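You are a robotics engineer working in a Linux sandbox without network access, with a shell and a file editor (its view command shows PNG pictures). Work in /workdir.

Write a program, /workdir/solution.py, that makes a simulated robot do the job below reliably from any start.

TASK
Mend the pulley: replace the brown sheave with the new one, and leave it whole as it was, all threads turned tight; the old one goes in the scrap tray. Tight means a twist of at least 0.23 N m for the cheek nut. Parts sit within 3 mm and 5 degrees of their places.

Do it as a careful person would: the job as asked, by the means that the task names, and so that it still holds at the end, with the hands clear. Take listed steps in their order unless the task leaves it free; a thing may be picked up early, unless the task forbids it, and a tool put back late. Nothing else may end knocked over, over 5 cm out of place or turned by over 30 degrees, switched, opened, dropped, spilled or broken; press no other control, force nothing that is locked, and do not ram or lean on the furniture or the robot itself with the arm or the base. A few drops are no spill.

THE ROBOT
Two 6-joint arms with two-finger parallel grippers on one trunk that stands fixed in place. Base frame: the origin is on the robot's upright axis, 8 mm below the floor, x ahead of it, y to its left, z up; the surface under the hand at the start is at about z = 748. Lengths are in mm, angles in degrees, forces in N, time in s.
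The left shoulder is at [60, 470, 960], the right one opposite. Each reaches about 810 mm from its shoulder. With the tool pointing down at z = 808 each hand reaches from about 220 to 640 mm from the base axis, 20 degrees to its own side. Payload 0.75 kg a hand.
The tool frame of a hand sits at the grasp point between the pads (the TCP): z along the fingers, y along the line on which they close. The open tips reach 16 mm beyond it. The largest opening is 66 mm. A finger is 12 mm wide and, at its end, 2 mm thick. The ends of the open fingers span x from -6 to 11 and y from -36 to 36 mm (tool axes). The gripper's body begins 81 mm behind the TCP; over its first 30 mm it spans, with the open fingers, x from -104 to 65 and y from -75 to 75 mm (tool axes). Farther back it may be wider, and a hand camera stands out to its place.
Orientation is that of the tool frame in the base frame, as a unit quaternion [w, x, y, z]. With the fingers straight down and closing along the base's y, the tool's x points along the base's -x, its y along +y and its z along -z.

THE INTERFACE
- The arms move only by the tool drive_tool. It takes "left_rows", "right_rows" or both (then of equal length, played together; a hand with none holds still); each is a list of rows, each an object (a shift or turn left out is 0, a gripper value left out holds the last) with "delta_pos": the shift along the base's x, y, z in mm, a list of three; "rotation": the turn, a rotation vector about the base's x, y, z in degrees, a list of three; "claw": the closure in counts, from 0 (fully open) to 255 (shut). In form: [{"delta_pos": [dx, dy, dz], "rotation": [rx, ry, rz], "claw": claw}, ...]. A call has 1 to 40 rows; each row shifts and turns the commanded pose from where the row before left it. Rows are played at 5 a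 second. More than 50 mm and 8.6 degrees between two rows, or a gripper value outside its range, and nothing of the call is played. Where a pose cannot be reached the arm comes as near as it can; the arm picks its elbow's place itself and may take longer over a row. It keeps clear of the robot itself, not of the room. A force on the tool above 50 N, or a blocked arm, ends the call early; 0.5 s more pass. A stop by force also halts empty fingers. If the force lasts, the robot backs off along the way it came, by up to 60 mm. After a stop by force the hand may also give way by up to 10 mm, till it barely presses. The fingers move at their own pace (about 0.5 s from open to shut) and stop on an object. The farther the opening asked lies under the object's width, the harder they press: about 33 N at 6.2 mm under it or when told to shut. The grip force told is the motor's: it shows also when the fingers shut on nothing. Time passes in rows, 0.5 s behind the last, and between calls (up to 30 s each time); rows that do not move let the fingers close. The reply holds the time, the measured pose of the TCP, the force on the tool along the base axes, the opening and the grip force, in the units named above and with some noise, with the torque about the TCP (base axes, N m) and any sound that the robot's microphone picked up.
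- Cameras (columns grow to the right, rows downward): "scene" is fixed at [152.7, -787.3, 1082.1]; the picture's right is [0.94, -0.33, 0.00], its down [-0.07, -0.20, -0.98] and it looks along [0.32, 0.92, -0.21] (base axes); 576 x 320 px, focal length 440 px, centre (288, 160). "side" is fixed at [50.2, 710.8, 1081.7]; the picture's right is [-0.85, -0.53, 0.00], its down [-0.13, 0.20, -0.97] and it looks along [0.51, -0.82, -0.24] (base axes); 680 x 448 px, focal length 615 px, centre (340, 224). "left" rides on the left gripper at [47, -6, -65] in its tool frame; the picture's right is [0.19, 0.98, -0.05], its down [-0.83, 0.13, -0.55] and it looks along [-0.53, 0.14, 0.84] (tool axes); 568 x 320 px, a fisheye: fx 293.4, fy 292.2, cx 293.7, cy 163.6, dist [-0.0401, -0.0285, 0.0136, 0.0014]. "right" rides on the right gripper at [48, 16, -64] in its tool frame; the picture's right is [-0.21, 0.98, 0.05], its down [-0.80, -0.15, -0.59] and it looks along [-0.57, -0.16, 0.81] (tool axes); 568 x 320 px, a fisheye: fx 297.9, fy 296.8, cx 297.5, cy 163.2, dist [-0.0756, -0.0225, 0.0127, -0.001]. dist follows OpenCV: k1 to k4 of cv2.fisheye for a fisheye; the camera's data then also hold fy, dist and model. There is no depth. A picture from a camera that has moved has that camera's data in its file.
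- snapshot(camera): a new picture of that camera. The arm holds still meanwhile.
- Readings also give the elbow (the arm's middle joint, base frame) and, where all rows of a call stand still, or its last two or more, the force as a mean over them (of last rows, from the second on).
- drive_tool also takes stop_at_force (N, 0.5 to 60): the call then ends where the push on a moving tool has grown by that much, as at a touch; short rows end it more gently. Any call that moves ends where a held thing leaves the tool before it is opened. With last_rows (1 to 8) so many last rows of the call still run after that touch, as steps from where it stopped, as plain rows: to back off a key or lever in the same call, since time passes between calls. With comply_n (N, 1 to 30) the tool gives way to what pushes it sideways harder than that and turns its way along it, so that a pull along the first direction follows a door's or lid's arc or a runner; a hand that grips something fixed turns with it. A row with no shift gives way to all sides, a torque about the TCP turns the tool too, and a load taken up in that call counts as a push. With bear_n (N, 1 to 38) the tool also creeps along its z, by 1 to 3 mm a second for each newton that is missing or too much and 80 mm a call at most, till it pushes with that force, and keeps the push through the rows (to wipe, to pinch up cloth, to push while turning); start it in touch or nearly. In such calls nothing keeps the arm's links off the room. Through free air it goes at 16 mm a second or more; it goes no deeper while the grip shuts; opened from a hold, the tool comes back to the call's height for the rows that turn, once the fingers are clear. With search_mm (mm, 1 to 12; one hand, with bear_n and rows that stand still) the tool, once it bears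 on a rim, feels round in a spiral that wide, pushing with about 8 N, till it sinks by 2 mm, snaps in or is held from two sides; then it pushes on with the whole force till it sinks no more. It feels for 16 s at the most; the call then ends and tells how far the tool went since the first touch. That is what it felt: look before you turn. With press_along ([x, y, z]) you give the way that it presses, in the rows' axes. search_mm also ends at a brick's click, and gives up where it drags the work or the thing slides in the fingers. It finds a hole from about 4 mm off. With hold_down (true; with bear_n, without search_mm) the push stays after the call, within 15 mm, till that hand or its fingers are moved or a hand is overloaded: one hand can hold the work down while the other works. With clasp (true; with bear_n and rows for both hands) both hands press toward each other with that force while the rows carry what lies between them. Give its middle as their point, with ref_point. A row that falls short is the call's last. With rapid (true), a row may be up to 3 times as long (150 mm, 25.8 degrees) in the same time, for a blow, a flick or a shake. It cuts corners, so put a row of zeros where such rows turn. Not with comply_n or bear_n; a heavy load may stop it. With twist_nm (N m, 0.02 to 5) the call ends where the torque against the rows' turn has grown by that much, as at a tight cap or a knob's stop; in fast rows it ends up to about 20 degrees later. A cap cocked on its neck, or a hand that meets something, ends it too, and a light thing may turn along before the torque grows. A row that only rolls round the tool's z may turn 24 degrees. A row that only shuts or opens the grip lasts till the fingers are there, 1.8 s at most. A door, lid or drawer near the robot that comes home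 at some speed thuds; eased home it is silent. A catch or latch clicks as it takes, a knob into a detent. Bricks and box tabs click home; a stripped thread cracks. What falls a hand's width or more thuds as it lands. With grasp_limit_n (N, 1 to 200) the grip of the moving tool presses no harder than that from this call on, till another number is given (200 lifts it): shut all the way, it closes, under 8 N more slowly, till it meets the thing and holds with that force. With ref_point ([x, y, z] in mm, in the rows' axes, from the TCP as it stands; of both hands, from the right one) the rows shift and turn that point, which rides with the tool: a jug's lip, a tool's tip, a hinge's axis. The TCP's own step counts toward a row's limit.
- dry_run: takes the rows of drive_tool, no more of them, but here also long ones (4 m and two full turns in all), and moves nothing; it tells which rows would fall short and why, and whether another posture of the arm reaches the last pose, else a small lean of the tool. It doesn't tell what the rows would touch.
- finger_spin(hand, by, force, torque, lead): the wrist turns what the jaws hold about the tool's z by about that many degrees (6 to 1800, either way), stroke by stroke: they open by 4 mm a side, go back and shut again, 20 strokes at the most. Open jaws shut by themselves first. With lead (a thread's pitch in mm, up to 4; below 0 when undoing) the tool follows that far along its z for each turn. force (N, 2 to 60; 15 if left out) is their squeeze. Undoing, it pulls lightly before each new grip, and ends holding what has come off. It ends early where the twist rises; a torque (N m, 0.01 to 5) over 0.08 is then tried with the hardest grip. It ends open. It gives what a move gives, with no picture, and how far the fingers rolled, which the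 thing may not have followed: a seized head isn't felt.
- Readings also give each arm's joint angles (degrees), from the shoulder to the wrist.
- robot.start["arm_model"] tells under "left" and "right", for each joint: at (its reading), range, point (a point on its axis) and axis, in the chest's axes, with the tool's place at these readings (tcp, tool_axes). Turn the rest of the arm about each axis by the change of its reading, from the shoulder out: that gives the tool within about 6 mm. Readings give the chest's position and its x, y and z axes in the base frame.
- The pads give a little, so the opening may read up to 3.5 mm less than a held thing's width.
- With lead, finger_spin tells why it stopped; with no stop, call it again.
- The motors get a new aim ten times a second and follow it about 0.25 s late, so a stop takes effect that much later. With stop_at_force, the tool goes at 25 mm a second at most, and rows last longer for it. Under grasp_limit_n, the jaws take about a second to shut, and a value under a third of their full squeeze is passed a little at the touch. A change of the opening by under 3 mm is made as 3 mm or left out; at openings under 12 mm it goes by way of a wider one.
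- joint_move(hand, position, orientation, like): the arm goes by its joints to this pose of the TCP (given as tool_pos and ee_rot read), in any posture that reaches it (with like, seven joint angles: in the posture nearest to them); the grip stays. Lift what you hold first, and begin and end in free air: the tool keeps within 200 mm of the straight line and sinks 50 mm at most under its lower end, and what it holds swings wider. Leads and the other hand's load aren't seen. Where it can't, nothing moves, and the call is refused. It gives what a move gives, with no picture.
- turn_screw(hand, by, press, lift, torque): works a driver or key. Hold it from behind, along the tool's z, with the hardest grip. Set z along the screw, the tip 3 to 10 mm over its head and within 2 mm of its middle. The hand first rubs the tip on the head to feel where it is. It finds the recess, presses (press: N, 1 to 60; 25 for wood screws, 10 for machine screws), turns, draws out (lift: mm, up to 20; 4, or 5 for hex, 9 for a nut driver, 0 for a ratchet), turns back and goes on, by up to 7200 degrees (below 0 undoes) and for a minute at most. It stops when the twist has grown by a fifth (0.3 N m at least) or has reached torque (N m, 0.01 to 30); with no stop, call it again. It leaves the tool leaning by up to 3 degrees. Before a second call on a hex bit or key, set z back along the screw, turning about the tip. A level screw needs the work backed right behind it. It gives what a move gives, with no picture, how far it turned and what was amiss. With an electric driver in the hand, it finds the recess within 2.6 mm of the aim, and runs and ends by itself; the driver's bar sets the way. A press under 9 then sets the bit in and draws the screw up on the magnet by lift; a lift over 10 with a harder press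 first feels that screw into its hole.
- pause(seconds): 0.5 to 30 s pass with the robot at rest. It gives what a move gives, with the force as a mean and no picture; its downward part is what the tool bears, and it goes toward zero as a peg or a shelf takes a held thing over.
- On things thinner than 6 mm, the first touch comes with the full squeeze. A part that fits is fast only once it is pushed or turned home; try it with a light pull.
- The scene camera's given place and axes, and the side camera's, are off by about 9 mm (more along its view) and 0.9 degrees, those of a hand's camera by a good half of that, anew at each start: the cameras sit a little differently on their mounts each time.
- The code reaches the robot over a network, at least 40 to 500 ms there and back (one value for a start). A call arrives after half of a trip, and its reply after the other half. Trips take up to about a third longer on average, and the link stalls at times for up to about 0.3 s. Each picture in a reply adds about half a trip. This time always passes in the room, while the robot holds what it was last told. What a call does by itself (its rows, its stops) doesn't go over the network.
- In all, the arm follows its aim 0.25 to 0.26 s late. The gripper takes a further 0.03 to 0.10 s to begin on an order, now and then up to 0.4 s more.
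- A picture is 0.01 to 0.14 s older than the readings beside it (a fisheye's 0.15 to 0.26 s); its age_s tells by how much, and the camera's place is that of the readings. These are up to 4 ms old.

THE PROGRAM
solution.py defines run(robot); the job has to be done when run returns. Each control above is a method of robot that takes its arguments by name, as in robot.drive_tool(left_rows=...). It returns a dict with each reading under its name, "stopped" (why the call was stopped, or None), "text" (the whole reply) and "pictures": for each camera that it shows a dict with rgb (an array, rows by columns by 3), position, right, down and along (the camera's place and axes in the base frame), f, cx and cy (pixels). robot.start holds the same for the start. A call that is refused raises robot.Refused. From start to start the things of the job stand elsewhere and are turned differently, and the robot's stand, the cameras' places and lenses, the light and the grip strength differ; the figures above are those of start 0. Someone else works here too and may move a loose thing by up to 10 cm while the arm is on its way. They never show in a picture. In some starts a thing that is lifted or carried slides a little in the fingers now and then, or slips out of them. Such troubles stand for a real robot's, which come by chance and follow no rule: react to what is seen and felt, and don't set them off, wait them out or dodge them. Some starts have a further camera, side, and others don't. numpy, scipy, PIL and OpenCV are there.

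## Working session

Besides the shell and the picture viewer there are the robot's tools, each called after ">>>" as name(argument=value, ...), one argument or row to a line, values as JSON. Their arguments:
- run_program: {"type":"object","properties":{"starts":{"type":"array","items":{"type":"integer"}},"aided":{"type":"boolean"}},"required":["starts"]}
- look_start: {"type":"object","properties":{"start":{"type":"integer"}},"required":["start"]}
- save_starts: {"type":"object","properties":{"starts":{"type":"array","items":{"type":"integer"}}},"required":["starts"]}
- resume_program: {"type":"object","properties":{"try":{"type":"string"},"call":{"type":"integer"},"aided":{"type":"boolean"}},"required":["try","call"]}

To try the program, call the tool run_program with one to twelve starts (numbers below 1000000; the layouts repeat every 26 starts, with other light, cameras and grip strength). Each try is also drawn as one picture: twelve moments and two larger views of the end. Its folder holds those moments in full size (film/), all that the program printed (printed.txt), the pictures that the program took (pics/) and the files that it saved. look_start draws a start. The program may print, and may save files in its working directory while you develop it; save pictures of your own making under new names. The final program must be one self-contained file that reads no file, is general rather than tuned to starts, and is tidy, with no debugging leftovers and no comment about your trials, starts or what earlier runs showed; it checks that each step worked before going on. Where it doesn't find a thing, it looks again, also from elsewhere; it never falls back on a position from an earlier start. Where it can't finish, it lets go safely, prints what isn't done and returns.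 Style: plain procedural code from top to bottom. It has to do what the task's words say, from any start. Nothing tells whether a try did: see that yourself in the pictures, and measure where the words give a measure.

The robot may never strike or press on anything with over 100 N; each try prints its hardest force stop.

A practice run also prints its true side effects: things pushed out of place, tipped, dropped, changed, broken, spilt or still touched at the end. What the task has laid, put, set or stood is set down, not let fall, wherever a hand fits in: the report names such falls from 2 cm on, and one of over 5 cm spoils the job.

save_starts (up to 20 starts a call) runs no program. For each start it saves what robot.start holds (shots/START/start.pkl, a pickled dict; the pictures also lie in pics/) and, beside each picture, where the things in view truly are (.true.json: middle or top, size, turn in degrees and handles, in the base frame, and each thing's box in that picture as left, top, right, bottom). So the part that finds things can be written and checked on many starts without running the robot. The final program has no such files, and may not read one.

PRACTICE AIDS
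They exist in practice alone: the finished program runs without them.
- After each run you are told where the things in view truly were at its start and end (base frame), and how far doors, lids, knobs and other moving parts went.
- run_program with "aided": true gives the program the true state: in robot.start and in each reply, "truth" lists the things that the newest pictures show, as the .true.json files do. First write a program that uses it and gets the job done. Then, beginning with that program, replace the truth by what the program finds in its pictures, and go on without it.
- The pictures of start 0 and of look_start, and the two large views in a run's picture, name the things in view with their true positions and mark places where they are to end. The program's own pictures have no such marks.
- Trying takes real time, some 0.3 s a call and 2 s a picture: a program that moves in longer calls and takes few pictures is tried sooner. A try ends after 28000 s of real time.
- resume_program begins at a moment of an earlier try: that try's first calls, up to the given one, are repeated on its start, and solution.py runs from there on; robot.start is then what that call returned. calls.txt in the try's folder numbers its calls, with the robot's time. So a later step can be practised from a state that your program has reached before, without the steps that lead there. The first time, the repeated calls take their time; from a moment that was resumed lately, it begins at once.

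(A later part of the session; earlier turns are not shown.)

>>> run_program(
  starts=[70,101,5,24,146,127,108,104,149,125,126,129],
  aided=true,
)

```text
start 70: the program ran to its end; ended at 1630 s after 813 calls; force stops 0; side effects: none; picture: runs/021_start70/film.png
truly, at the start (base frame, mm): new sheave middle [494.0, 308.0, 752.0], turned 160.0 degrees; divider disc middle [503.0, 171.0, 786.0], turned -91.0 degrees; black sheave middle [503.0, 171.0, 800.0], turned -91.0 degrees; lifting eye middle [500.0, 62.0, 786.0], turned -91.0 degrees; upper cheek middle [502.0, 139.0, 819.0], turned -91.0 degrees; cheek nut middle [503.0, 171.0, 821.0], turned 24.0 degrees; cheek nut middle [501.0, 91.0, 822.0], turned -134.0 degrees; brown sheave middle [503.0, 171.0, 772.0], turned -91.0 degrees; pulley scrap top [571.0, -121.0, 746.0], turned 176.0 degrees; pulley parts board middle [456.0, 399.0, 742.0], turned -85.0 degrees; pulley frame middle [502.0, 139.0, 792.0], turned -91.0 degrees; pulley jig middle [502.0, 122.0, 748.0], turned -91.0 degrees; pulley spanner middle [463.0, -150.0, 755.0], turned -79.0 degrees; pulley parts board middle [532.0, -138.0, 743.0], turned -79.0 degrees; scrap tray middle [571.0, -121.0, 757.0], turned 176.0 degrees
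truly, at the end (base frame, mm): new sheave middle [504.0, 172.0, 772.0], turned 143.0 degrees; divider disc middle [504.0, 172.0, 786.0], turned -84.0 degrees; black sheave middle [504.0, 172.0, 800.0], turned -80.0 degrees; lifting eye middle [498.0, 62.0, 786.0], turned -94.0 degrees; upper cheek middle [502.0, 139.0, 819.0], turned -93.0 degrees; cheek nut middle [504.0, 172.0, 819.0], turned 169.0 degrees; cheek nut middle [500.0, 92.0, 819.0], turned 141.0 degrees; brown sheave middle [570.0, -120.0, 756.0], turned -121.0 degrees; pulley scrap top [571.0, -121.0, 746.0], turned 176.0 degrees; pulley spanner middle [463.0, -151.0, 755.0], turned -79.0 degrees; pulley parts board middle [458.0, 399.0, 742.0], turned -85.0 degrees; pulley parts board middle [532.0, -138.0, 743.0], turned -79.0 degrees; green work t-shirt middle [457.0, 679.0, 774.0], its own corners (two of the hem, then the upper outer ends) [[319.0, 713.0, 735.0], [456.0, 697.0, 734.0], [377.0, 596.0, 736.0], [383.0, 752.0, 734.0]], the middle of its top edge [597.0, 679.0, 742.0], 13% lying open; scrap tray middle [571.0, -121.0, 757.0], turned 176.0 degrees; pulley frame middle [502.0, 139.0, 792.0], turned -93.0 degrees; pulley jig middle [502.0, 122.0, 748.0], turned -91.0 degrees
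The pulley is mended.

start 101: the program ran to its end; ended at 2244 s after 1177 calls; force stops 0; side effects: wj pulley frame was pushed out of place; picture: runs/021_start101/film.png
truly, at the start (base frame, mm): new sheave middle [344.0, 214.0, 759.0], turned 145.0 degrees; divider disc middle [473.0, 76.0, 793.0], turned -80.0 degrees; black sheave middle [473.0, 76.0, 807.0], turned -80.0 degrees; lifting eye middle [492.0, -32.0, 793.0], turned -80.0 degrees; upper cheek middle [479.0, 44.0, 826.0], turned -80.0 degrees; cheek nut middle [473.0, 76.0, 828.0], turned -57.0 degrees; cheek nut middle [487.0, -3.0, 826.0], turned -80.0 degrees; brown sheave middle [473.0, 76.0, 779.0], turned -80.0 degrees; pulley scrap top [472.0, -245.0, 753.0], turned 103.0 degrees; pulley spanner middle [367.0, -235.0, 762.0], turned -105.0 degrees; pulley parts board middle [435.0, -252.0, 750.0], turned -105.0 degrees; scrap tray middle [472.0, -245.0, 764.0], turned 103.0 degrees; pulley frame middle [479.0, 44.0, 799.0], turned -80.0 degrees; pulley jig middle [482.0, 27.0, 755.0], turned -80.0 degrees; pulley parts board middle [476.0, 310.0, 749.0], turned -91.0 degrees
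truly, at the end (base frame, mm): new sheave middle [319.0, 102.0, 783.0], turned 136.0 degrees; divider disc middle [319.0, 103.0, 769.0], turned -43.0 degrees; black sheave middle [462.0, -266.0, 763.0], turned -86.0 degrees; lifting eye middle [366.0, 68.0, 769.0], turned 93.0 degrees; upper cheek middle [339.0, 77.0, 802.0], turned -53.0 degrees; cheek nut middle [319.0, 102.0, 802.0], turned 130.0 degrees; cheek nut middle [367.0, 38.0, 802.0], turned -86.0 degrees; brown sheave middle [319.0, 102.0, 755.0], turned -53.0 degrees; pulley scrap top [462.0, -268.0, 753.0], turned 104.0 degrees; pulley spanner middle [357.0, -262.0, 762.0], turned -103.0 degrees; pulley parts board middle [425.0, -279.0, 750.0], turned -103.0 degrees; scrap tray middle [462.0, -268.0, 764.0], turned 104.0 degrees; pulley parts board middle [476.0, 310.0, 749.0], turned -91.0 degrees; green work t-shirt middle [494.0, 560.0, 781.0], its own corners (two of the hem, then the upper outer ends) [[362.0, 613.0, 742.0], [496.0, 578.0, 742.0], [404.0, 489.0, 743.0], [431.0, 643.0, 741.0]], the middle of its top edge [633.0, 541.0, 749.0], 13% lying open; pulley jig middle [438.0, -39.0, 755.0], turned -107.0 degrees; pulley frame middle [339.0, 76.0, 775.0], turned -53.0 degrees
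Not finished: the pulley is no longer to be seen in its jig.

start 5: the program ran to its end; ended at 1578 s after 979 calls; force stops 0; side effects: none; picture: runs/021_start5/film.png
truly, at the start (base frame, mm): new sheave middle [455.0, 226.0, 752.0], turned 171.0 degrees; divider disc middle [491.0, 104.0, 786.0], turned -89.0 degrees; black sheave middle [491.0, 104.0, 800.0], turned -89.0 degrees; lifting eye middle [492.0, -6.0, 786.0], turned -89.0 degrees; upper cheek middle [491.0, 71.0, 818.0], turned -89.0 degrees; cheek nut middle [491.0, 104.0, 819.0], turned -89.0 degrees; cheek nut middle [492.0, 24.0, 819.0], turned -89.0 degrees; brown sheave middle [491.0, 104.0, 772.0], turned -89.0 degrees; pulley scrap top [482.0, -192.0, 746.0], turned 76.0 degrees; pulley spanner middle [380.0, -194.0, 754.0], turned -96.0 degrees; scrap tray middle [482.0, -192.0, 757.0], turned 76.0 degrees; pulley parts board middle [450.0, -201.0, 742.0], turned -96.0 degrees; pulley frame middle [491.0, 71.0, 792.0], turned -89.0 degrees; pulley parts board middle [487.0, 324.0, 741.0], turned -100.0 degrees; pulley jig middle [492.0, 54.0, 747.0], turned -89.0 degrees
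truly, at the end (base frame, mm): new sheave middle [492.0, 105.0, 772.0], turned 166.0 degrees; divider disc middle [492.0, 105.0, 786.0], turned -69.0 degrees; black sheave middle [492.0, 105.0, 800.0], turned -101.0 degrees; lifting eye middle [492.0, -5.0, 786.0], turned -91.0 degrees; upper cheek middle [492.0, 73.0, 818.0], turned -90.0 degrees; cheek nut middle [492.0, 105.0, 819.0], turned -20.0 degrees; cheek nut middle [492.0, 25.0, 819.0], turned 150.0 degrees; brown sheave middle [486.0, -181.0, 756.0], turned -128.0 degrees; pulley scrap top [482.0, -192.0, 746.0], turned 76.0 degrees; pulley spanner middle [380.0, -194.0, 754.0], turned -96.0 degrees; pulley parts board middle [450.0, -201.0, 742.0], turned -96.0 degrees; scrap tray middle [482.0, -192.0, 757.0], turned 76.0 degrees; pulley parts board middle [488.0, 323.0, 741.0], turned -100.0 degrees; green work t-shirt middle [517.0, 603.0, 774.0], its own corners (two of the hem, then the upper outer ends) [[384.0, 655.0, 734.0], [518.0, 621.0, 734.0], [427.0, 531.0, 735.0], [452.0, 685.0, 734.0]], the middle of its top edge [656.0, 586.0, 742.0], 13% lying open; pulley frame middle [492.0, 72.0, 792.0], turned -90.0 degrees; pulley jig middle [492.0, 55.0, 747.0], turned -89.0 degrees
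The pulley is mended.

start 24: the program ran to its end; ended at 1442 s after 848 calls; force stops 0; side effects: none; picture: runs/021_start24/film.png
truly, at the start (base frame, mm): new sheave middle [316.0, 215.0, 763.0], turned -35.0 degrees; divider disc middle [488.0, 131.0, 801.0], turned -94.0 degrees; black sheave middle [488.0, 131.0, 815.0], turned -94.0 degrees; lifting eye middle [480.0, 22.0, 801.0], turned -94.0 degrees; upper cheek middle [486.0, 99.0, 833.0], turned -94.0 degrees; cheek nut middle [488.0, 131.0, 835.0], turned 92.0 degrees; cheek nut middle [482.0, 51.0, 837.0], turned -144.0 degrees; brown sheave middle [488.0, 131.0, 787.0], turned -94.0 degrees; pulley scrap top [578.0, -199.0, 761.0], turned -110.0 degrees; pulley frame middle [486.0, 99.0, 807.0], turned -94.0 degrees; pulley jig middle [485.0, 82.0, 762.0], turned -94.0 degrees; pulley spanner middle [468.0, -201.0, 770.0], turned -78.0 degrees; pulley parts board middle [460.0, 365.0, 756.0], turned -90.0 degrees; pulley parts board middle [536.0, -186.0, 757.0], turned -78.0 degrees; scrap tray middle [578.0, -199.0, 772.0], turned -110.0 degrees
truly, at the end (base frame, mm): new sheave middle [490.0, 130.0, 787.0], turned -26.0 degrees; divider disc middle [490.0, 130.0, 801.0], turned -98.0 degrees; black sheave middle [490.0, 130.0, 815.0], turned -93.0 degrees; lifting eye middle [479.0, 21.0, 801.0], turned -95.0 degrees; upper cheek middle [487.0, 97.0, 833.0], turned -96.0 degrees; cheek nut middle [490.0, 130.0, 834.0], turned 44.0 degrees; cheek nut middle [482.0, 50.0, 834.0], turned -85.0 degrees; brown sheave middle [579.0, -197.0, 771.0], turned -150.0 degrees; pulley scrap top [578.0, -199.0, 761.0], turned -110.0 degrees; pulley spanner middle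 [468.0, -201.0, 770.0], turned -78.0 degrees; pulley parts board middle [460.0, 365.0, 756.0], turned -90.0 degrees; green work t-shirt middle [445.0, 627.0, 789.0], its own corners (two of the hem, then the upper outer ends) [[307.0, 661.0, 750.0], [444.0, 645.0, 749.0], [365.0, 545.0, 751.0], [370.0, 701.0, 749.0]], the middle of its top edge [585.0, 628.0, 757.0], 13% lying open; pulley parts board middle [536.0, -186.0, 757.0], turned -78.0 degrees; scrap tray middle [578.0, -199.0, 772.0], turned -110.0 degrees; pulley frame middle [487.0, 98.0, 807.0], turned -96.0 degrees; pulley jig middle [485.0, 81.0, 762.0], turned -95.0 degrees
The pulley is mended.

start 146: the program ran to its end; ended at 600 s after 265 calls; force stops 0; side effects: none; picture: runs/021_start146/film.png
truly, at the start (base frame, mm): new sheave middle [336.0, 300.0, 754.0], turned 110.0 degrees; divider disc middle [482.0, 96.0, 788.0], turned -86.0 degrees; black sheave middle [482.0, 96.0, 802.0], turned -86.0 degrees; lifting eye middle [490.0, -13.0, 788.0], turned -86.0 degrees; upper cheek middle [484.0, 64.0, 820.0], turned -86.0 degrees; cheek nut middle [482.0, 96.0, 822.0], turned -94.0 degrees; cheek nut middle [488.0, 16.0, 821.0], turned -86.0 degrees; brown sheave middle [482.0, 96.0, 774.0], turned -86.0 degrees; pulley scrap top [529.0, -229.0, 748.0], turned -68.0 degrees; pulley spanner middle [424.0, -224.0, 757.0], turned -81.0 degrees; pulley frame middle [484.0, 64.0, 794.0], turned -86.0 degrees; pulley jig middle [486.0, 47.0, 749.0], turned -86.0 degrees; pulley parts board middle [494.0, -213.0, 744.0], turned -81.0 degrees; scrap tray middle [529.0, -229.0, 759.0], turned -68.0 degrees; pulley parts board middle [433.0, 341.0, 743.0], turned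 -90.0 degrees; leaflet middle [720.0, 176.0, 868.0], turned -87.0 degrees
truly, at the end (base frame, mm): 
Not finished: the nut by the eye was not found.

start 127: the program ran to its end; ended at 2218 s after 1070 calls; force stops 0; side effects: none; picture: runs/021_start127/film.png
truly, at the start (base frame, mm): new sheave middle [344.0, 214.0, 759.0], turned 145.0 degrees; divider disc middle [473.0, 76.0, 793.0], turned -80.0 degrees; black sheave middle [473.0, 76.0, 807.0], turned -80.0 degrees; lifting eye middle [492.0, -32.0, 793.0], turned -80.0 degrees; upper cheek middle [479.0, 44.0, 826.0], turned -80.0 degrees; cheek nut middle [473.0, 76.0, 828.0], turned -57.0 degrees; cheek nut middle [487.0, -3.0, 826.0], turned -80.0 degrees; brown sheave middle [473.0, 76.0, 779.0], turned -80.0 degrees; pulley scrap top [472.0, -245.0, 753.0], turned 103.0 degrees; pulley spanner middle [367.0, -235.0, 762.0], turned -105.0 degrees; pulley frame middle [479.0, 44.0, 799.0], turned -80.0 degrees; pulley jig middle [482.0, 27.0, 755.0], turned -80.0 degrees; pulley parts board middle [435.0, -252.0, 750.0], turned -105.0 degrees; scrap tray middle [472.0, -245.0, 764.0], turned 103.0 degrees; pulley parts board middle [476.0, 310.0, 749.0], turned -91.0 degrees
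truly, at the end (base frame, mm): new sheave middle [477.0, 103.0, 784.0], turned 140.0 degrees; divider disc middle [477.0, 102.0, 798.0], turned -25.0 degrees; black sheave middle [477.0, 101.0, 812.0], turned -70.0 degrees; lifting eye middle [499.0, -5.0, 793.0], turned -77.0 degrees; upper cheek middle [484.0, 69.0, 829.0], turned -79.0 degrees; cheek nut middle [478.0, 100.0, 831.0], turned 102.0 degrees; cheek nut middle [493.0, 22.0, 827.0], turned 74.0 degrees; brown sheave middle [471.0, -244.0, 763.0], turned -116.0 degrees; pulley scrap top [472.0, -245.0, 753.0], turned 102.0 degrees; pulley spanner middle [367.0, -235.0, 762.0], turned -105.0 degrees; pulley parts board middle [435.0, -252.0, 750.0], turned -105.0 degrees; scrap tray middle [472.0, -245.0, 764.0], turned 102.0 degrees; pulley parts board middle [477.0, 313.0, 749.0], turned -92.0 degrees; green work t-shirt middle [495.0, 560.0, 781.0], its own corners (two of the hem, then the upper outer ends) [[362.0, 613.0, 742.0], [496.0, 578.0, 742.0], [404.0, 489.0, 743.0], [431.0, 643.0, 741.0]], the middle of its top edge [633.0, 541.0, 749.0], 13% lying open; pulley jig middle [486.0, 30.0, 755.0], turned -79.0 degrees; pulley frame middle [484.0, 70.0, 802.0], turned -79.0 degrees
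Not finished: the lifting eye is not in line with the pulley.

start 108: the program ran to its end; ended at 1515 s after 782 calls; force stops 0; side effects: none; picture: runs/021_start108/film.png
truly, at the start (base frame, mm): new sheave middle [327.0, 193.0, 751.0], turned -148.0 degrees; divider disc middle [427.0, -40.0, 785.0], turned -76.0 degrees; black sheave middle [427.0, -40.0, 799.0], turned -76.0 degrees; lifting eye middle [454.0, -146.0, 785.0], turned -76.0 degrees; upper cheek middle [435.0, -72.0, 817.0], turned -76.0 degrees; cheek nut middle [427.0, -40.0, 818.0], turned -76.0 degrees; cheek nut middle [447.0, -118.0, 818.0], turned -76.0 degrees; brown sheave middle [427.0, -40.0, 771.0], turned -76.0 degrees; pulley scrap top [493.0, -366.0, 745.0], turned 174.0 degrees; pulley frame middle [435.0, -72.0, 791.0], turned -76.0 degrees; pulley parts board middle [442.0, 198.0, 740.0], turned -88.0 degrees; pulley jig middle [439.0, -88.0, 746.0], turned -76.0 degrees; pulley spanner middle [369.0, -357.0, 753.0], turned -96.0 degrees; pulley parts board middle [439.0, -365.0, 741.0], turned -96.0 degrees; scrap tray middle [493.0, -366.0, 756.0], turned 174.0 degrees
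truly, at the end (base frame, mm): new sheave middle [428.0, -39.0, 771.0], turned -159.0 degrees; divider disc middle [428.0, -39.0, 785.0], turned -77.0 degrees; black sheave middle [428.0, -39.0, 799.0], turned -79.0 degrees; lifting eye middle [451.0, -146.0, 785.0], turned -79.0 degrees; upper cheek middle [435.0, -70.0, 817.0], turned -78.0 degrees; cheek nut middle [428.0, -39.0, 818.0], turned 7.0 degrees; cheek nut middle [446.0, -117.0, 818.0], turned 99.0 degrees; brown sheave middle [491.0, -364.0, 755.0], turned -63.0 degrees; pulley scrap top [492.0, -365.0, 745.0], turned 175.0 degrees; pulley spanner middle [368.0, -356.0, 753.0], turned -96.0 degrees; pulley parts board middle [442.0, 198.0, 740.0], turned -88.0 degrees; pulley parts board middle [436.0, -362.0, 741.0], turned -96.0 degrees; scrap tray middle [492.0, -365.0, 756.0], turned 175.0 degrees; green work t-shirt middle [442.0, 470.0, 773.0], its own corners (two of the hem, then the upper outer ends) [[307.0, 514.0, 733.0], [443.0, 488.0, 733.0], [356.0, 393.0, 734.0], [373.0, 548.0, 733.0]], the middle of its top edge [582.0, 460.0, 741.0], 13% lying open; pulley frame middle [435.0, -70.0, 791.0], turned -77.0 degrees; pulley jig middle [439.0, -88.0, 746.0], turned -76.0 degrees
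The pulley is mended.

start 104: the program ran to its end; ended at 2007 s after 1056 calls; force stops 0; side effects: none; picture: runs/021_start104/film.png
truly, at the start (base frame, mm): new sheave middle [366.0, 234.0, 767.0], turned 169.0 degrees; divider disc middle [479.0, 71.0, 801.0], turned -90.0 degrees; black sheave middle [479.0, 71.0, 815.0], turned -90.0 degrees; lifting eye middle [479.0, -38.0, 801.0], turned -90.0 degrees; upper cheek middle [479.0, 39.0, 833.0], turned -90.0 degrees; cheek nut middle [479.0, 71.0, 834.0], turned -90.0 degrees; cheek nut middle [479.0, -9.0, 834.0], turned -90.0 degrees; brown sheave middle [479.0, 71.0, 787.0], turned -90.0 degrees; pulley scrap top [552.0, -237.0, 761.0], turned -89.0 degrees; pulley frame middle [479.0, 39.0, 807.0], turned -90.0 degrees; pulley parts board middle [480.0, 322.0, 756.0], turned -88.0 degrees; pulley jig middle [479.0, 22.0, 762.0], turned -90.0 degrees; pulley spanner middle [441.0, -246.0, 769.0], turned -81.0 degrees; pulley parts board middle [510.0, -236.0, 757.0], turned -81.0 degrees; scrap tray middle [552.0, -237.0, 772.0], turned -89.0 degrees; green work t-shirt middle [450.0, 568.0, 789.0], its own corners (two of the hem, then the upper outer ends) [[313.0, 604.0, 749.0], [450.0, 586.0, 749.0], [369.0, 487.0, 750.0], [377.0, 642.0, 749.0]], the middle of its top edge [590.0, 567.0, 757.0], 13% lying open
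truly, at the end (base frame, mm): new sheave middle [480.0, 72.0, 787.0], turned -178.0 degrees; divider disc middle [480.0, 72.0, 801.0], turned 124.0 degrees; black sheave middle [480.0, 72.0, 815.0], turned -92.0 degrees; lifting eye middle [477.0, -38.0, 801.0], turned -93.0 degrees; upper cheek middle [480.0, 39.0, 833.0], turned -91.0 degrees; cheek nut middle [480.0, 72.0, 834.0], turned -139.0 degrees; cheek nut middle [479.0, -8.0, 834.0], turned -53.0 degrees; brown sheave middle [553.0, -236.0, 771.0], turned 36.0 degrees; pulley scrap top [551.0, -238.0, 761.0], turned -89.0 degrees; pulley spanner middle [441.0, -246.0, 769.0], turned -81.0 degrees; pulley parts board middle [480.0, 323.0, 756.0], turned -88.0 degrees; pulley parts board middle [510.0, -236.0, 757.0], turned -81.0 degrees; green work t-shirt middle [450.0, 568.0, 789.0], its own corners (two of the hem, then the upper outer ends) [[313.0, 604.0, 749.0], [450.0, 586.0, 749.0], [369.0, 487.0, 750.0], [377.0, 642.0, 749.0]], the middle of its top edge [590.0, 567.0, 757.0], 13% lying open; scrap tray middle [551.0, -238.0, 772.0], turned -89.0 degrees; pulley frame middle [480.0, 39.0, 807.0], turned -91.0 degrees; pulley jig middle [479.0, 22.0, 762.0], turned -90.0 degrees
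The pulley is mended.

start 149: the program ran to its end; ended at 1326 s after 851 calls; force stops 0; side effects: none; picture: runs/021_start149/film.png
truly, at the start (base frame, mm): new sheave middle [468.0, 188.0, 755.0], turned 39.0 degrees; divider disc middle [416.0, -91.0, 789.0], turned -78.0 degrees; black sheave middle [416.0, -91.0, 803.0], turned -78.0 degrees; lifting eye middle [440.0, -198.0, 789.0], turned -78.0 degrees; upper cheek middle [423.0, -122.0, 821.0], turned -78.0 degrees; cheek nut middle [416.0, -91.0, 822.0], turned -78.0 degrees; cheek nut middle [434.0, -169.0, 822.0], turned 36.0 degrees; brown sheave middle [416.0, -91.0, 775.0], turned -78.0 degrees; pulley scrap top [448.0, -404.0, 749.0], turned 112.0 degrees; scrap tray middle [448.0, -404.0, 760.0], turned 112.0 degrees; pulley parts board middle [383.0, -414.0, 745.0], turned -96.0 degrees; pulley spanner middle [313.0, -407.0, 758.0], turned -96.0 degrees; pulley frame middle [423.0, -122.0, 795.0], turned -78.0 degrees; pulley jig middle [427.0, -139.0, 750.0], turned -78.0 degrees; pulley parts board middle [491.0, 158.0, 744.0], turned -98.0 degrees; leaflet middle [765.0, -201.0, 868.0], turned -80.0 degrees
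truly, at the end (base frame, mm): new sheave middle [418.0, -90.0, 775.0], turned -17.0 degrees; divider disc middle [418.0, -90.0, 789.0], turned -75.0 degrees; black sheave middle [418.0, -91.0, 803.0], turned -80.0 degrees; lifting eye middle [439.0, -198.0, 789.0], turned -78.0 degrees; upper cheek middle [424.0, -122.0, 821.0], turned -79.0 degrees; cheek nut middle [418.0, -90.0, 822.0], turned 10.0 degrees; cheek nut middle [433.0, -169.0, 822.0], turned 120.0 degrees; brown sheave middle [448.0, -405.0, 759.0], turned -108.0 degrees; pulley scrap top [448.0, -404.0, 749.0], turned 112.0 degrees; pulley spanner middle [313.0, -407.0, 758.0], turned -96.0 degrees; pulley parts board middle [383.0, -414.0, 745.0], turned -96.0 degrees; scrap tray middle [448.0, -404.0, 760.0], turned 112.0 degrees; pulley parts board middle [491.0, 158.0, 744.0], turned -98.0 degrees; green work t-shirt middle [494.0, 416.0, 777.0], its own corners (two of the hem, then the upper outer ends) [[364.0, 475.0, 737.0], [496.0, 434.0, 737.0], [399.0, 350.0, 738.0], [434.0, 502.0, 737.0]], the middle of its top edge [631.0, 390.0, 745.0], 13% lying open; pulley frame middle [424.0, -122.0, 795.0], turned -79.0 degrees; pulley jig middle [427.0, -139.0, 750.0], turned -78.0 degrees
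The pulley is mended.

start 125: the program ran to its end; ended at 1376 s after 693 calls; force stops 0; side effects: wj pulley sheave top was dropped, not set down; picture: runs/021_start125/film.png
truly, at the start (base frame, mm): new sheave middle [451.0, 430.0, 765.0], turned 44.0 degrees; divider disc middle [460.0, 183.0, 799.0], turned -69.0 degrees; black sheave middle [460.0, 183.0, 813.0], turned -69.0 degrees; lifting eye middle [500.0, 81.0, 799.0], turned -69.0 degrees; upper cheek middle [472.0, 153.0, 832.0], turned -69.0 degrees; cheek nut middle [460.0, 183.0, 833.0], turned -113.0 degrees; cheek nut middle [489.0, 109.0, 832.0], turned -69.0 degrees; brown sheave middle [460.0, 183.0, 785.0], turned -69.0 degrees; pulley scrap top [522.0, -163.0, 759.0], turned 106.0 degrees; pulley spanner middle [429.0, -146.0, 768.0], turned -93.0 degrees; pulley frame middle [472.0, 153.0, 805.0], turned -69.0 degrees; pulley parts board middle [499.0, -149.0, 756.0], turned -93.0 degrees; pulley jig middle [478.0, 137.0, 761.0], turned -69.0 degrees; scrap tray middle [522.0, -163.0, 770.0], turned 106.0 degrees; pulley parts board middle [477.0, 414.0, 755.0], turned -91.0 degrees
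truly, at the end (base frame, mm): new sheave middle [461.0, 184.0, 785.0], turned 47.0 degrees; divider disc middle [461.0, 184.0, 799.0], turned 42.0 degrees; black sheave middle [446.0, 265.0, 774.0], turned -4.0 degrees; lifting eye middle [500.0, 82.0, 799.0], turned -69.0 degrees; upper cheek middle [315.0, 118.0, 754.0], turned -94.0 degrees; cheek nut middle [359.0, 135.0, 750.0], turned 123.0 degrees; cheek nut middle [446.0, 111.0, 774.0], turned 111.0 degrees; brown sheave middle [374.0, 42.0, 756.0], turned -79.0 degrees; pulley scrap top [521.0, -161.0, 759.0], turned 106.0 degrees; pulley spanner middle [429.0, -146.0, 768.0], turned -93.0 degrees; pulley parts board middle [476.0, 415.0, 755.0], turned -91.0 degrees; pulley parts board middle [499.0, -149.0, 756.0], turned -93.0 degrees; scrap tray middle [521.0, -161.0, 770.0], turned 106.0 degrees; green work t-shirt middle [429.0, 668.0, 787.0], its own corners (two of the hem, then the upper outer ends) [[290.0, 703.0, 748.0], [428.0, 686.0, 747.0], [348.0, 586.0, 749.0], [354.0, 742.0, 747.0]], the middle of its top edge [568.0, 669.0, 755.0], 13% lying open; pulley frame middle [473.0, 154.0, 805.0], turned -69.0 degrees; pulley jig middle [478.0, 137.0, 761.0], turned -69.0 degrees
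Not finished: the upper sheave could not be brought to the pulley.

start 126: the program ran to its end; ended at 1571 s after 838 calls; force stops 0; side effects: none; picture: runs/021_start126/film.png
truly, at the start (base frame, mm): new sheave middle [350.0, 348.0, 761.0], turned 73.0 degrees; divider disc middle [512.0, 185.0, 795.0], turned -84.0 degrees; black sheave middle [512.0, 185.0, 809.0], turned -84.0 degrees; lifting eye middle [524.0, 76.0, 795.0], turned -84.0 degrees; upper cheek middle [516.0, 153.0, 827.0], turned -84.0 degrees; cheek nut middle [512.0, 185.0, 828.0], turned -84.0 degrees; cheek nut middle [521.0, 105.0, 828.0], turned -84.0 degrees; brown sheave middle [512.0, 185.0, 781.0], turned -84.0 degrees; pulley scrap top [546.0, -125.0, 755.0], turned -97.0 degrees; pulley parts board middle [456.0, 404.0, 750.0], turned -85.0 degrees; pulley frame middle [516.0, 153.0, 801.0], turned -84.0 degrees; pulley jig middle [517.0, 136.0, 756.0], turned -84.0 degrees; pulley spanner middle [435.0, -135.0, 764.0], turned -90.0 degrees; pulley parts board middle [505.0, -135.0, 751.0], turned -90.0 degrees; scrap tray middle [546.0, -125.0, 766.0], turned -97.0 degrees; leaflet middle [795.0, 183.0, 875.0], turned -88.0 degrees
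truly, at the end (base frame, mm): new sheave middle [513.0, 185.0, 781.0], turned 54.0 degrees; divider disc middle [513.0, 185.0, 795.0], turned -46.0 degrees; black sheave middle [513.0, 185.0, 809.0], turned -76.0 degrees; lifting eye middle [523.0, 77.0, 795.0], turned -85.0 degrees; upper cheek middle [516.0, 154.0, 827.0], turned -85.0 degrees; cheek nut middle [513.0, 186.0, 828.0], turned 104.0 degrees; cheek nut middle [520.0, 106.0, 828.0], turned 106.0 degrees; brown sheave middle [547.0, -124.0, 765.0], turned -148.0 degrees; pulley scrap top [546.0, -125.0, 755.0], turned -97.0 degrees; pulley spanner middle [435.0, -135.0, 764.0], turned -90.0 degrees; pulley parts board middle [456.0, 404.0, 750.0], turned -85.0 degrees; pulley parts board middle [505.0, -135.0, 751.0], turned -90.0 degrees; green work t-shirt middle [454.0, 674.0, 783.0], its own corners (two of the hem, then the upper outer ends) [[315.0, 706.0, 744.0], [453.0, 692.0, 743.0], [375.0, 590.0, 745.0], [378.0, 746.0, 743.0]], the middle of its top edge [594.0, 677.0, 751.0], 13% lying open; scrap tray middle [546.0, -125.0, 766.0], turned -97.0 degrees; pulley frame middle [516.0, 153.0, 801.0], turned -85.0 degrees
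The pulley is mended.

start 129: the program ran to its end; ended at 1480 s after 861 calls; force stops 0; side effects: none; picture: runs/021_start129/film.png
truly, at the start (base frame, mm): new sheave middle [323.0, 265.0, 750.0], turned 78.0 degrees; divider disc middle [477.0, 63.0, 784.0], turned -101.0 degrees; black sheave middle [477.0, 63.0, 798.0], turned -101.0 degrees; lifting eye middle [456.0, -44.0, 784.0], turned -101.0 degrees; upper cheek middle [471.0, 31.0, 816.0], turned -101.0 degrees; cheek nut middle [477.0, 63.0, 817.0], turned -101.0 degrees; cheek nut middle [462.0, -15.0, 817.0], turned 24.0 degrees; brown sheave middle [477.0, 63.0, 770.0], turned -101.0 degrees; pulley scrap top [531.0, -276.0, 744.0], turned -29.0 degrees; pulley frame middle [471.0, 31.0, 790.0], turned -101.0 degrees; pulley jig middle [468.0, 15.0, 745.0], turned -101.0 degrees; pulley parts board middle [398.0, 280.0, 739.0], turned -90.0 degrees; pulley spanner middle [405.0, -282.0, 753.0], turned -89.0 degrees; pulley parts board middle [475.0, -281.0, 740.0], turned -90.0 degrees; scrap tray middle [531.0, -276.0, 755.0], turned -29.0 degrees
truly, at the end (base frame, mm): new sheave middle [479.0, 64.0, 770.0], turned 74.0 degrees; divider disc middle [479.0, 64.0, 784.0], turned -62.0 degrees; black sheave middle [479.0, 64.0, 798.0], turned -105.0 degrees; lifting eye middle [456.0, -43.0, 784.0], turned -101.0 degrees; upper cheek middle [472.0, 32.0, 816.0], turned -102.0 degrees; cheek nut middle [479.0, 64.0, 817.0], turned -145.0 degrees; cheek nut middle [462.0, -14.0, 817.0], turned -174.0 degrees; brown sheave middle [537.0, -261.0, 754.0], turned -160.0 degrees; pulley scrap top [532.0, -268.0, 744.0], turned -29.0 degrees; pulley spanner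 middle [405.0, -282.0, 753.0], turned -89.0 degrees; pulley parts board middle [398.0, 280.0, 739.0], turned -90.0 degrees; green work t-shirt middle [401.0, 535.0, 772.0], its own corners (two of the hem, then the upper outer ends) [[262.0, 567.0, 733.0], [400.0, 553.0, 732.0], [322.0, 451.0, 734.0], [325.0, 607.0, 732.0]], the middle of its top edge [541.0, 538.0, 740.0], 13% lying open; pulley parts board middle [476.0, -281.0, 740.0], turned -90.0 degrees; scrap tray middle [532.0, -268.0, 755.0], turned -29.0 degrees; pulley frame middle [472.0, 32.0, 790.0], turned -102.0 degrees; pulley jig middle [468.0, 15.0, 745.0], turned -101.0 degrees
The pulley is mended.
```

```bash
cd /workdir && cp -r src dev/src_bak5; grep -v 'stroke\|\] view\|truth\|wiggle\|\] pulley\|spot\|\] nut' runs/021_start101/out.txt | cut -c1-150 | head -75
```

```text
[6] guess 0.94 [491.05 85.38 810.22]
[44] calibrated 18 0.94 [482.05 71.78 823.5 ] -80.52 [-1.2 -0.2 -0.6 4. -1.1 2.1 8.2 1.7 -4.6 0.4 -0.8 0.1] [ 0.7 -0.2 0.3 -3.1 -2. -3.5 2.2 -1.4 -7.2
[65] hunt new sheave 0.36 [499.68 -38. 800.16]
[68] part new sheave right 12 0.42 0.92 [-3.9 -6.3 -0.5] [-0.01 0.21] 0.42 19.84
[70] part new sheave right 12 0.4 0.82 [-2.6 -5. -2.4] [0.08 0.01] 0.4 21.71
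[75] hunt new sheave 0.65 [356.25 213.2 775.74]
[77] part new sheave left 12 0.72 1.0 [-3.3 -3.1 -5. ] [-0. 0.] 0.73 -3.33
[79] part new sheave left 6 0.62 1.0 [ 0.3 0.3 -0.1] [-0. -0.] 0.7 -1.34
[79] ===== undo 205.6
[90] broke 0.06 16.1 60
[198] broke -0.04 16.1 60
[245] take nut by the eye right [-0.3 0. 1.1] 16.4 lean 24.0 roll 41.0
[248] hold nut by the eye 0.89 0.66 [ 0.41 -0.28 -0.3 ] [ 0.11 -2.1 -0.1 ] 16.4
[259] sink [ 2.1 1.5 -1.8] 3.0
[259] put nut by the eye bench -1.8 -1.8 0.69 568.1
[262] part nut by the eye right 15 0.94 1.0 [-2.1 -1.1 1.9] [-0. -0.] 0.94 -1.73
[262] ===== undo 573.8
[271] broke -0.02 16.2 120
[323] take nut over the sheaves left [-0.5 0.1 -0.7] 16.4 lean 6.0 roll -3.2
[326] hold nut over the sheaves 0.81 0.66 [-0.39 -0.02 0.05] [ 0.04 -2.62 -0.12] 16.4
[330] sink [ 1. -0.7 10.7] 3.0
[330] put nut over the sheaves bench 10.73 10.73 0.45 740.7
[333] part nut over the sheaves left 15 0.94 1.0 [-0.1 -1. -1.8] [0. 0.] 0.94 0.69
[333] ===== off cheek 746.5
[342] take upper cheek left [ 0.2 0. -0.1] 15.5 lean 18.0 roll -45.1
[343] DROP upper cheek bench 1 14
[348] seated upper cheek 0.49 0.79 [-0.8 -0.3 1. ]
[350] seated upper cheek 0.56 0.84 [-1. 0.9 4. ]
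[352] seated upper cheek 0.86 0.83 [-4.8 6.2 16.3]
[354] hunt upper cheek 0.67 [479.46 89.98 839.59]
[356] part upper cheek left 12 0.85 0.98 [ 0.2 -0.1 -0.2] [-0.02 -0. ] 0.85 -15.92
[358] part upper cheek left 6 0.83 0.97 [ 0.3 0.3 -1.6] [-0.05 0.02] 0.83 -14.32
[360] brown 1.15
[360] ===== off upper 798.2
[369] take upper sheave left [ 0.4 -0.7 -0.1] 57.4 lean 6.0 roll -41.4
[370] DROP upper sheave bench 1 6
[375] seated upper sheave 0.75 0.12 [-0. 0.1 0.2]
[384] take upper sheave left [-0.2 -0.4 0.5] 54.8 lean 6.0 roll -42.7
[387] hold upper sheave 0.75 0.79 [ 0.61 -0.03 -0.17] [ 0.83 -2.41 0.02] 54.8
[395] sink [ 1.3 -1. -0.6] 3.0
[395] put upper sheave bench -0.64 -0.64 0.43 857.0
[398] part upper sheave left 15 0.78 1.0 [-0.4 0.6 0.5] [ 0. -0.] 0.87 4.0
[398] ===== off divider 861.9
[406] take divider left [-0.1 -0.8 0.2] 55.0 lean 6.0 roll -42.5
[407] DROP divider bench 0 8
[412] seated divider 0.87 0.27 [-0.4 0.1 -2. ]
[419] take divider left [-0.5 -0. 0.3] 54.6 lean 6.0 roll -42.4
[422] hold divider 0.88 0.86 [ 1.56 0.46 -1.52] [ 0.51 -1.29 0.01] 54.6
[431] sink [ 1.5 -1.2 -1.9] 3.0
[431] put divider bench -1.9 -1.9 0.51 919.2
[434] part divider left 15 0.79 1.0 [-2.1 0.3 1.8] [ 0. -0.] 0.81 2.91
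[436] brown 0.54
[436] ===== scrap 928.6
[439] tray (0.67 [ 479. -248. 780.] 102.19)
[441] part upper sheave right 25 0.86 1.0 [ 0.5 -0.1 0.1] [0. 0.] 0.82 -0.59
[444] part upper sheave right 10 0.61 1.0 [-0.9 0.2 0.4] [-0. -0.] 0.73 0.46
[453] take upper sheave right [-0.2 -0.3 -1.4] 54.2 lean 9.0 roll 2.7
[456] hold upper sheave 0.81 0.78 [-1.18 0.27 -0.48] [ 0.05 -0.44 0. ] 54.2
[470] sink [ 0.8 0.9 -0.7] 3.0
[470] put upper sheave tray -0.73 -0.73 0.21 978.5
[473] tray (0.72 [ 479. -249. 780.] 102.25)
[473] part upper sheave right 15 0.84 1.0 [-0.3 -2.1 -2.9] [ 0. -0.] 0.85 -0.91
[473] ===== on lower sheave 983.8
[473] ===== on divider 983.8
[478] part divider left 25 0.82 1.0 [ 0.1 0.1 -0. ] [ 0. -0.] 0.86 1.38
[481] part divider left 10 0.88 1.0 [ 0.8 0.8 -0. ] [-0. -0.] 0.92 2.07
[489] take divider left [ 0.9 -0.4 0.1] 54.5 lean 6.0 roll -6.7
[492] hold divider 0.75 0.88 [ 1.58 -0.07 0.33] [ 0.44 0.32 -0. ] 54.5
[504] sink [ 1.2 -1.7 29.8] 3.0
[516] sink [ 1.1 -1.1 0.5] 3.0
[517] hold divider 0.6 0.88 [-0.01 0.11 -0.11] [ 0.35 0.62 -0. ] 54.4
[517] put divider pulley 0.49 0.49 0.63 1044.2
[520] seated divider 0.87 0.27 [-0.3 -0.2 -2. ]
[520] ===== on upper sheave 1050.6
[524] part new sheave left 25 0.72 1.0 [-0.5 -0.1 0.1] [-0. 0.] 0.73 0.08
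```

```bash
cd /workdir && grep -v 'stroke\|\] view\|truth lift\|truth cheek\|wiggle\|\] pulley\|spot\|\] nut' runs/021_start127/out.txt | cut -c1-150 | head -75
```

```text
[6] guess 0.92 [474.03 89.95 823.42]
[44] calibrated 18 0.95 [483.34 71.69 826.17] -79.83 [ -1.2 -0.4 -0.7 3.9 -1.1 2.6 -10.9 2.4 7.7 0.2 -0.3 0. ] [ 0.6 -0.2 0. -3.2 -1.8 -4.2 2.7 1.5 3.
[58] ===== undo 156.0
[58] truth pulley frame (((479.0 44.0 799.0) -80.0 0))
[71] broke 0.01 16.2 60
[183] take nut by the eye right [0.5 0.4 1.1] 16.4 lean 27.0 roll -38.2
[186] hold nut by the eye 0.92 0.66 [-1.32 -0.13 -0.53] [-0.19 -1.2 0. ] 16.4
[194] sink [ 0.2 1.8 -0.6] 3.0
[194] put nut by the eye bench -0.58 -0.58 0.51 466.6
[197] part nut by the eye right 15 0.94 1.0 [-1. 0.2 0.7] [-0. -0.] 0.94 -0.5
[197] ===== undo 472.7
[197] truth pulley frame (((479.0 44.0 799.0) -80.0 0))
[211] broke -0.07 16.2 120
[263] take nut over the sheaves left [ 0.1 -0.6 0.6] 16.4 lean 6.0 roll -3.4
[266] hold nut over the sheaves 0.92 0.66 [-1.03 -0.07 -0.08] [ 0.14 -0.21 0.06] 16.4
[274] sink [ 1.5 -1.3 0.3] 3.0
[274] put nut over the sheaves bench 0.23 0.23 0.56 669.1
[277] part nut over the sheaves left 15 0.91 1.0 [ 0.4 -0.7 -0.3] [-0. 0.] 0.94 4.47
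[277] ===== off cheek 675.1
[277] truth pulley frame (((480.0 44.0 799.0) -80.0 0))
[284] take upper cheek left [0.4 0. 0.8] 15.5 lean 18.0 roll -44.8
[287] hold upper cheek 0.81 0.42 [ 2.69 0.09 -4.03] [ 0.34 -2.76 0.05] 15.5
[294] sink [ 1. -0.8 8.4] 3.0
[294] put upper cheek bench 8.18 8.18 0.46 707.8
[297] part upper cheek left 15 0.84 0.92 [-0.4 2.3 0.2] [-0. 0.] 0.94 2.24
[299] brown -0.15
[299] ===== off upper 717.6
[299] truth pulley frame (((479.0 45.0 799.0) -81.0 0))
[308] take upper sheave left [-0.1 0.2 -1.2] 54.6 lean 6.0 roll -10.0
[311] hold upper sheave 0.75 0.82 [-0.4 0.05 0.68] [ 0.72 -1.1 0.01] 54.6
[320] sink [ 1.4 -1. -0.9] 3.0
[320] put upper sheave bench -0.93 -0.93 0.41 752.8
[323] part upper sheave left 15 0.8 1.0 [-0.8 0.4 0.7] [ 0. -0.] 0.78 -0.14
[323] ===== off divider 758.2
[323] truth pulley frame (((479.0 45.0 799.0) -81.0 0))
[333] take divider left [ 0.2 0.3 -0.8] 54.6 lean 6.0 roll -10.2
[334] DROP divider bench 3 9
[339] seated divider 0.72 0.77 [ 0.1 -0.5 -8.7]
[341] seated divider 0.75 0.77 [-0.2 -0.8 -8.5]
[343] seated divider 0.65 0.77 [-0.6 -0.1 -6.7]
[345] hunt divider 0.81 [402.14 24.34 750.99]
[347] part divider left 12 0.84 1.0 [0.4 0.4 1. ] [-0. -0.] 0.86 2.48
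[349] part divider left 6 0.9 1.0 [-0.1 -0.6 0.1] [-0. -0.] 0.95 1.49
[351] brown 0.33
[351] ===== scrap 814.8
[351] truth pulley frame (((479.0 45.0 799.0) -81.0 0))
[359] take lower sheave left [ 0. 0. -1.3] 54.6 lean 6.0 roll -10.2
[362] hold lower sheave 0.69 0.82 [-0.51 0.19 -1.8 ] [-0.33 0.11 0. ] 54.4
[371] sink [ 0.9 -1.4 -1.3] 3.0
[371] put lower sheave bench -1.32 -1.32 0.59 850.0
[374] part lower sheave left 15 0.7 1.0 [0.3 0.2 1.2] [-0. 0.] 0.78 2.99
[377] tray (0.85 [ 480. -248. 783.] 102.76)
[379] part lower sheave right 25 0.71 1.0 [-1.5 2.7 0.1] [0. 0.] 0.71 -1.91
[382] part lower sheave right 10 0.72 1.0 [-0.1 -0.7 -0.1] [0. 0.] 0.75 0.31
[388] take lower sheave right [-0.2 0.5 0.2] 54.6 lean 0.0 roll 1.6
[391] hold lower sheave 0.77 0.8 [-2.43 0.41 -1.44] [-0.11 0.12 -0. ] 54.6
[405] sink [ 1. 0.9 -1.9] 3.0
[405] put lower sheave tray -1.87 -1.87 0.37 908.6
[408] tray (0.82 [ 481. -248. 782.] 102.65)
[408] part lower sheave right 15 0.76 1.0 [-0. -0.3 -1.6] [-0. -0.] 0.8 0.12
[408] ===== on lower sheave 914.2
[408] truth pulley frame (((479.0 45.0 799.0) -81.0 0))
[413] part new sheave left 25 0.85 1.0 [0. 0. 1.] [-0. -0.] 0.9 1.97
[416] part new sheave left 10 0.85 1.0 [-0.4 -0.1 0.2] [-0. 0.] 0.89 0.38
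[420] take new sheave left [ 0.1 0.4 -0.4] 54.6 lean 6.0 roll 1.0
[421] DROP new sheave pulley 3 8
[422] !! drive_tool {'heard': 'thud'}
[426] seated new sheave 0.25 0.79 [-1.5 1.6 -9.9]
[428] seated new sheave 0.22 0.79 [-0.7 -0.7 -5.1]
[430] seated new sheave 0.23 0.8 [ 1. 2.1 -7.9]
[432] hunt new sheave 0.87 [347.18 108.52 771.42]
[434] part new sheave left 12 0.71 1.0 [-3.1 -2.8 -2.2] [0.01 0. ] 0.71 3.93
[436] part new sheave left 12 0.77 1.0 [-0.5 -3.9 -2. ] [0. 0.01] 0.77 3.76
[436] hunt new sheave 0.85 [399.75 153.41 771.82]
[438] part new sheave left 12 0.84 1.0 [-1.2 -1.2 -1.9] [-0.02 -0. ] 0.84 3.24
```

```bash
cd /workdir && grep -v 'stroke\|\] view\|truth lift\|truth cheek\|spot\|\] nut' runs/021_start127/out.txt | awk -F'[][]' '$2>436' | cut -c1-130 | head -95
```

```text
[438] part new sheave left 12 0.84 1.0 [-1.2 -1.2 -1.9] [-0.02 -0. ] 0.84 3.24
[440] part new sheave left 6 0.89 1.0 [ 0.6 -2.7 -5.8] [-0. -0.] 0.9 -4.2
[442] pulley left 0.73 0.9 [ 0.26 -0.14 -0.21] 0.37
[444] part new sheave left 25 0.82 1.0 [ 0.1 0.1 -0. ] [-0. -0.] 0.82 1.43
[447] part new sheave left 10 0.91 0.99 [-0.5 0.2 0.3] [-0. 0.] 0.94 0.09
[453] take new sheave left [-0. 0.2 0.3] 54.8 lean 6.0 roll 25.9
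[456] hold new sheave 0.89 0.82 [ 0.45 0.05 -0.25] [ 0.37 -1.64 0. ] 54.8
[487] sink [ 0.2 -0.1 0.9] 3.0
[488] hold new sheave 0.68 0.82 [-0.22 -0.01 -0.02] [ 0.1 -1.11 0. ] 54.8
[488] put new sheave pulley 0.9 0.9 1.23 1049.8
[491] pulley left 0.77 0.59 [-0.11 -0.41 -0.3 ] 0.05
[491] seated new sheave 0.88 0.82 [ 0.1 -0.3 0.5]
[491] ===== on divider 1056.2
[491] truth pulley frame (((480.0 44.0 799.0) -80.0 0))
[493] pulley left 0.72 0.62 [-0.22 -0.07 -0.24] 0.21
[495] part divider left 25 0.79 1.0 [ 0. 0.5 -0.1] [-0. -0.] 0.82 1.41
[498] part divider left 10 0.81 0.95 [-0.2 -0.4 -0. ] [-0. 0.] 0.82 1.7
[505] take divider left [0.6 0.1 0.3] 54.6 lean 6.0 roll 41.8
[506] DROP divider pulley 1 4
[507] !! drive_tool {'heard': 'thud'}
[511] pulley left 0.82 0.56 [ 0.27 0.44 -0.21] -0.2
[511] seated divider 0.87 0.77 [ 0. -0.4 -7. ]
[513] pulley left 0.88 0.45 [ 0.21 -0.74 0.03] -0.51
[513] seated divider 0.76 0.76 [-0. 0.2 -6.6]
[515] pulley left 0.84 0.57 [-0.33 0.14 -0.07] 0.37
[515] seated divider 0.81 0.76 [ 0.3 -0.2 -6.9]
[517] hunt divider 0.86 [369.69 28.16 751.09]
[519] part divider left 12 0.86 1.0 [-0.7 0. 0.9] [ 0. -0.] 0.87 3.01
[521] part divider left 6 0.91 1.0 [ 0.2 -0.6 -0.5] [ 0. -0.] 0.94 1.63
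[523] pulley left 0.76 0.64 [ 0.39 0.25 -0.11] 0.27
[525] part divider left 25 0.84 1.0 [0.1 0.7 0.4] [ 0. -0.] 0.86 2.25
[528] part divider left 10 0.81 1.0 [-0.6 -0.6 0. ] [-0. -0.] 0.84 1.65
[533] take divider left [0. 0.7 0.1] 54.6 lean 6.0 roll -23.8
[536] hold divider 0.77 0.89 [ 0.97 0.04 -1.15] [ 0.91 -1.57 0.02] 54.6
[548] sink [ 0. -0.5 24.7] 3.0
[549] wiggle 1.0 [-0.1 -0.8 24.4]
[550] wiggle 1.8 [-0.1 -0.7 24.3]
[551] wiggle 2.6 [-0.1 -0.5 24.3]
[552] wiggle 3.5 [ 0.3 -1.3 24.2]
[553] wiggle 5.0 [ 0.5 -1.7 24.2]
[554] wiggle 2.0 [-0.2 -0.7 24.4]
[555] wiggle 3.5 [ 0.2 -1.5 24.4]
[556] hold divider 0.75 0.86 [ 1.65 -0.13 -0.47] [ 0.58 19.55 -0.1 ] 54.6
[556] put divider pulley 24.43 24.43 19.52 1177.0
[558] hold divider 0.76 0.85 [ 0. -0.03 0.04] [ 0.08 0.08 -0. ] 54.6
[579] sink [ 0.5 -0.8 -0.3] 3.0
[580] hold divider 0.7 0.86 [-0.21 0.08 0.26] [ 0.28 -1.08 0. ] 54.6
[580] put divider pulley -0.27 -0.27 1.51 1207.6
[583] pulley left 0.8 0.55 [ 0.24 -0.32 -0.12] -0.47
[583] seated divider 0.94 0.68 [ 0.6 -0.2 -0.7]
[583] ===== on upper sheave 1213.7
[583] truth pulley frame (((480.0 44.0 799.0) -81.0 0))
[585] pulley left 0.74 0.59 [-0.47 0.08 -0.15] 0.18
[587] part upper sheave left 25 0.75 1.0 [0. 0.1 0. ] [-0. -0.] 0.68 1.58
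[590] part upper sheave left 10 0.61 0.97 [-0.2 -0.5 -0. ] [-0. -0.] 0.7 0.84
[595] take upper sheave left [ 0.6 -0.3 0.3] 54.6 lean 6.0 roll 1.1
[598] hold upper sheave 0.71 0.83 [ 0.39 0.14 -0.95] [ 0.31 -0.91 0. ] 54.6
[615] sink [0.3 0.4 0.8] 3.0
[616] hold upper sheave 0.65 0.82 [-0.37 0.01 -0.39] [-0.05 -1.63 -0. ] 54.6
[616] put upper sheave pulley 0.79 0.79 1.63 1262.7
[619] pulley left 0.79 0.62 [ 0.09 0.53 -0.13] -0.34
[619] seated upper sheave 0.73 0.93 [-0.2 -0.5 0.1]
[619] ===== on upper cheek 1268.6
[619] truth pulley frame (((480.0 44.0 799.0) -81.0 0))
[621] pulley left 0.78 0.55 [ 0.18 0.19 -0.02] 0.31
[623] part upper cheek left 25 0.86 0.92 [0.5 1.6 0.1] [-0. 0.] 0.92 2.29
[626] part upper cheek left 10 0.9 0.63 [-0.5 1. 0.5] [-0.02 0.01] 0.9 -0.08
[633] take upper cheek left [-0. 0.1 -1. ] 15.5 lean 17.99 roll -85.0
[634] DROP upper cheek pulley 2 9
[635] !! drive_tool {'heard': 'thud'}
[639] pulley left 0.13 0.94 [1.03 3.47 0.07] -4.29
[639] seated upper cheek 0.28 0.78 [-1.3 0.2 1.6]
[641] pulley left 0.27 0.83 [-3.88 -2.02 -0. ] -0.05
[641] seated upper cheek 0.25 0.78 [ 2.1 2.2 -3.7]
[643] pulley left 0.24 1.0 [-0.5 2.28 0.07] 3.53
[643] seated upper cheek 0.34 0.88 [ 0.5 0.3 -8.8]
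[645] hunt upper cheek 0.78 [460.15 269.57 754.67]
[647] part upper cheek left 12 0.83 0.94 [-0.4 0.5 1.9] [-0. 0.] 0.91 2.25
[649] part upper cheek left 6 0.79 1.0 [0. 0.2 0.4] [-0. -0.] 0.88 1.07
[651] pulley left 0.79 0.55 [-0.02 -0.13 -0.05] -0.19
[653] part upper cheek left 25 0.87 0.92 [ 0.2 -0.1 -0.4] [-0. 0.] 0.93 2.0
[656] part upper cheek left 10 0.92 0.63 [-0.6 1. 0.4] [-0.02 0.01] 0.92 0.15
[662] take upper cheek left [ 0.7 -0.2 -0. ] 15.5 lean 17.99 roll -77.9
[665] hold upper cheek 0.82 0.4 [-0.5 -0.11 0.21] [ 0.25 -0.04 -0.01] 15.5
[672] sink [ 0.7 -0.1 16.2] 3.0
[673] wiggle 1.0 [-0.9 0.7 10.7]
[679] sink [ 0.5 -0.2 0.8] 3.0
[680] hold upper cheek 0.73 0.41 [-0.05 -0.01 -0.14] [-0.01 -0.24 -0.18] 15.5
[680] put upper cheek pulley 0.63 0.63 0.55 1380.4
[683] pulley left 0.96 0.91 [ 0.04 -1.33 -0.12] 0.15
[683] seated upper cheek 0.75 0.78 [ 0. 0.2 -0.7]
[683] ===== on nut 1387.5
[683] truth pulley frame (((480.0 44.0 799.0) -80.0 0))
[685] pulley left 0.96 0.96 [-0.12 -0.32 -0.1 ] -0.06
[687] part nut over the sheaves left 25 0.94 1.0 [-5.3 7.9 -0. ] [ 0. -0.] 0.94 0.71
```

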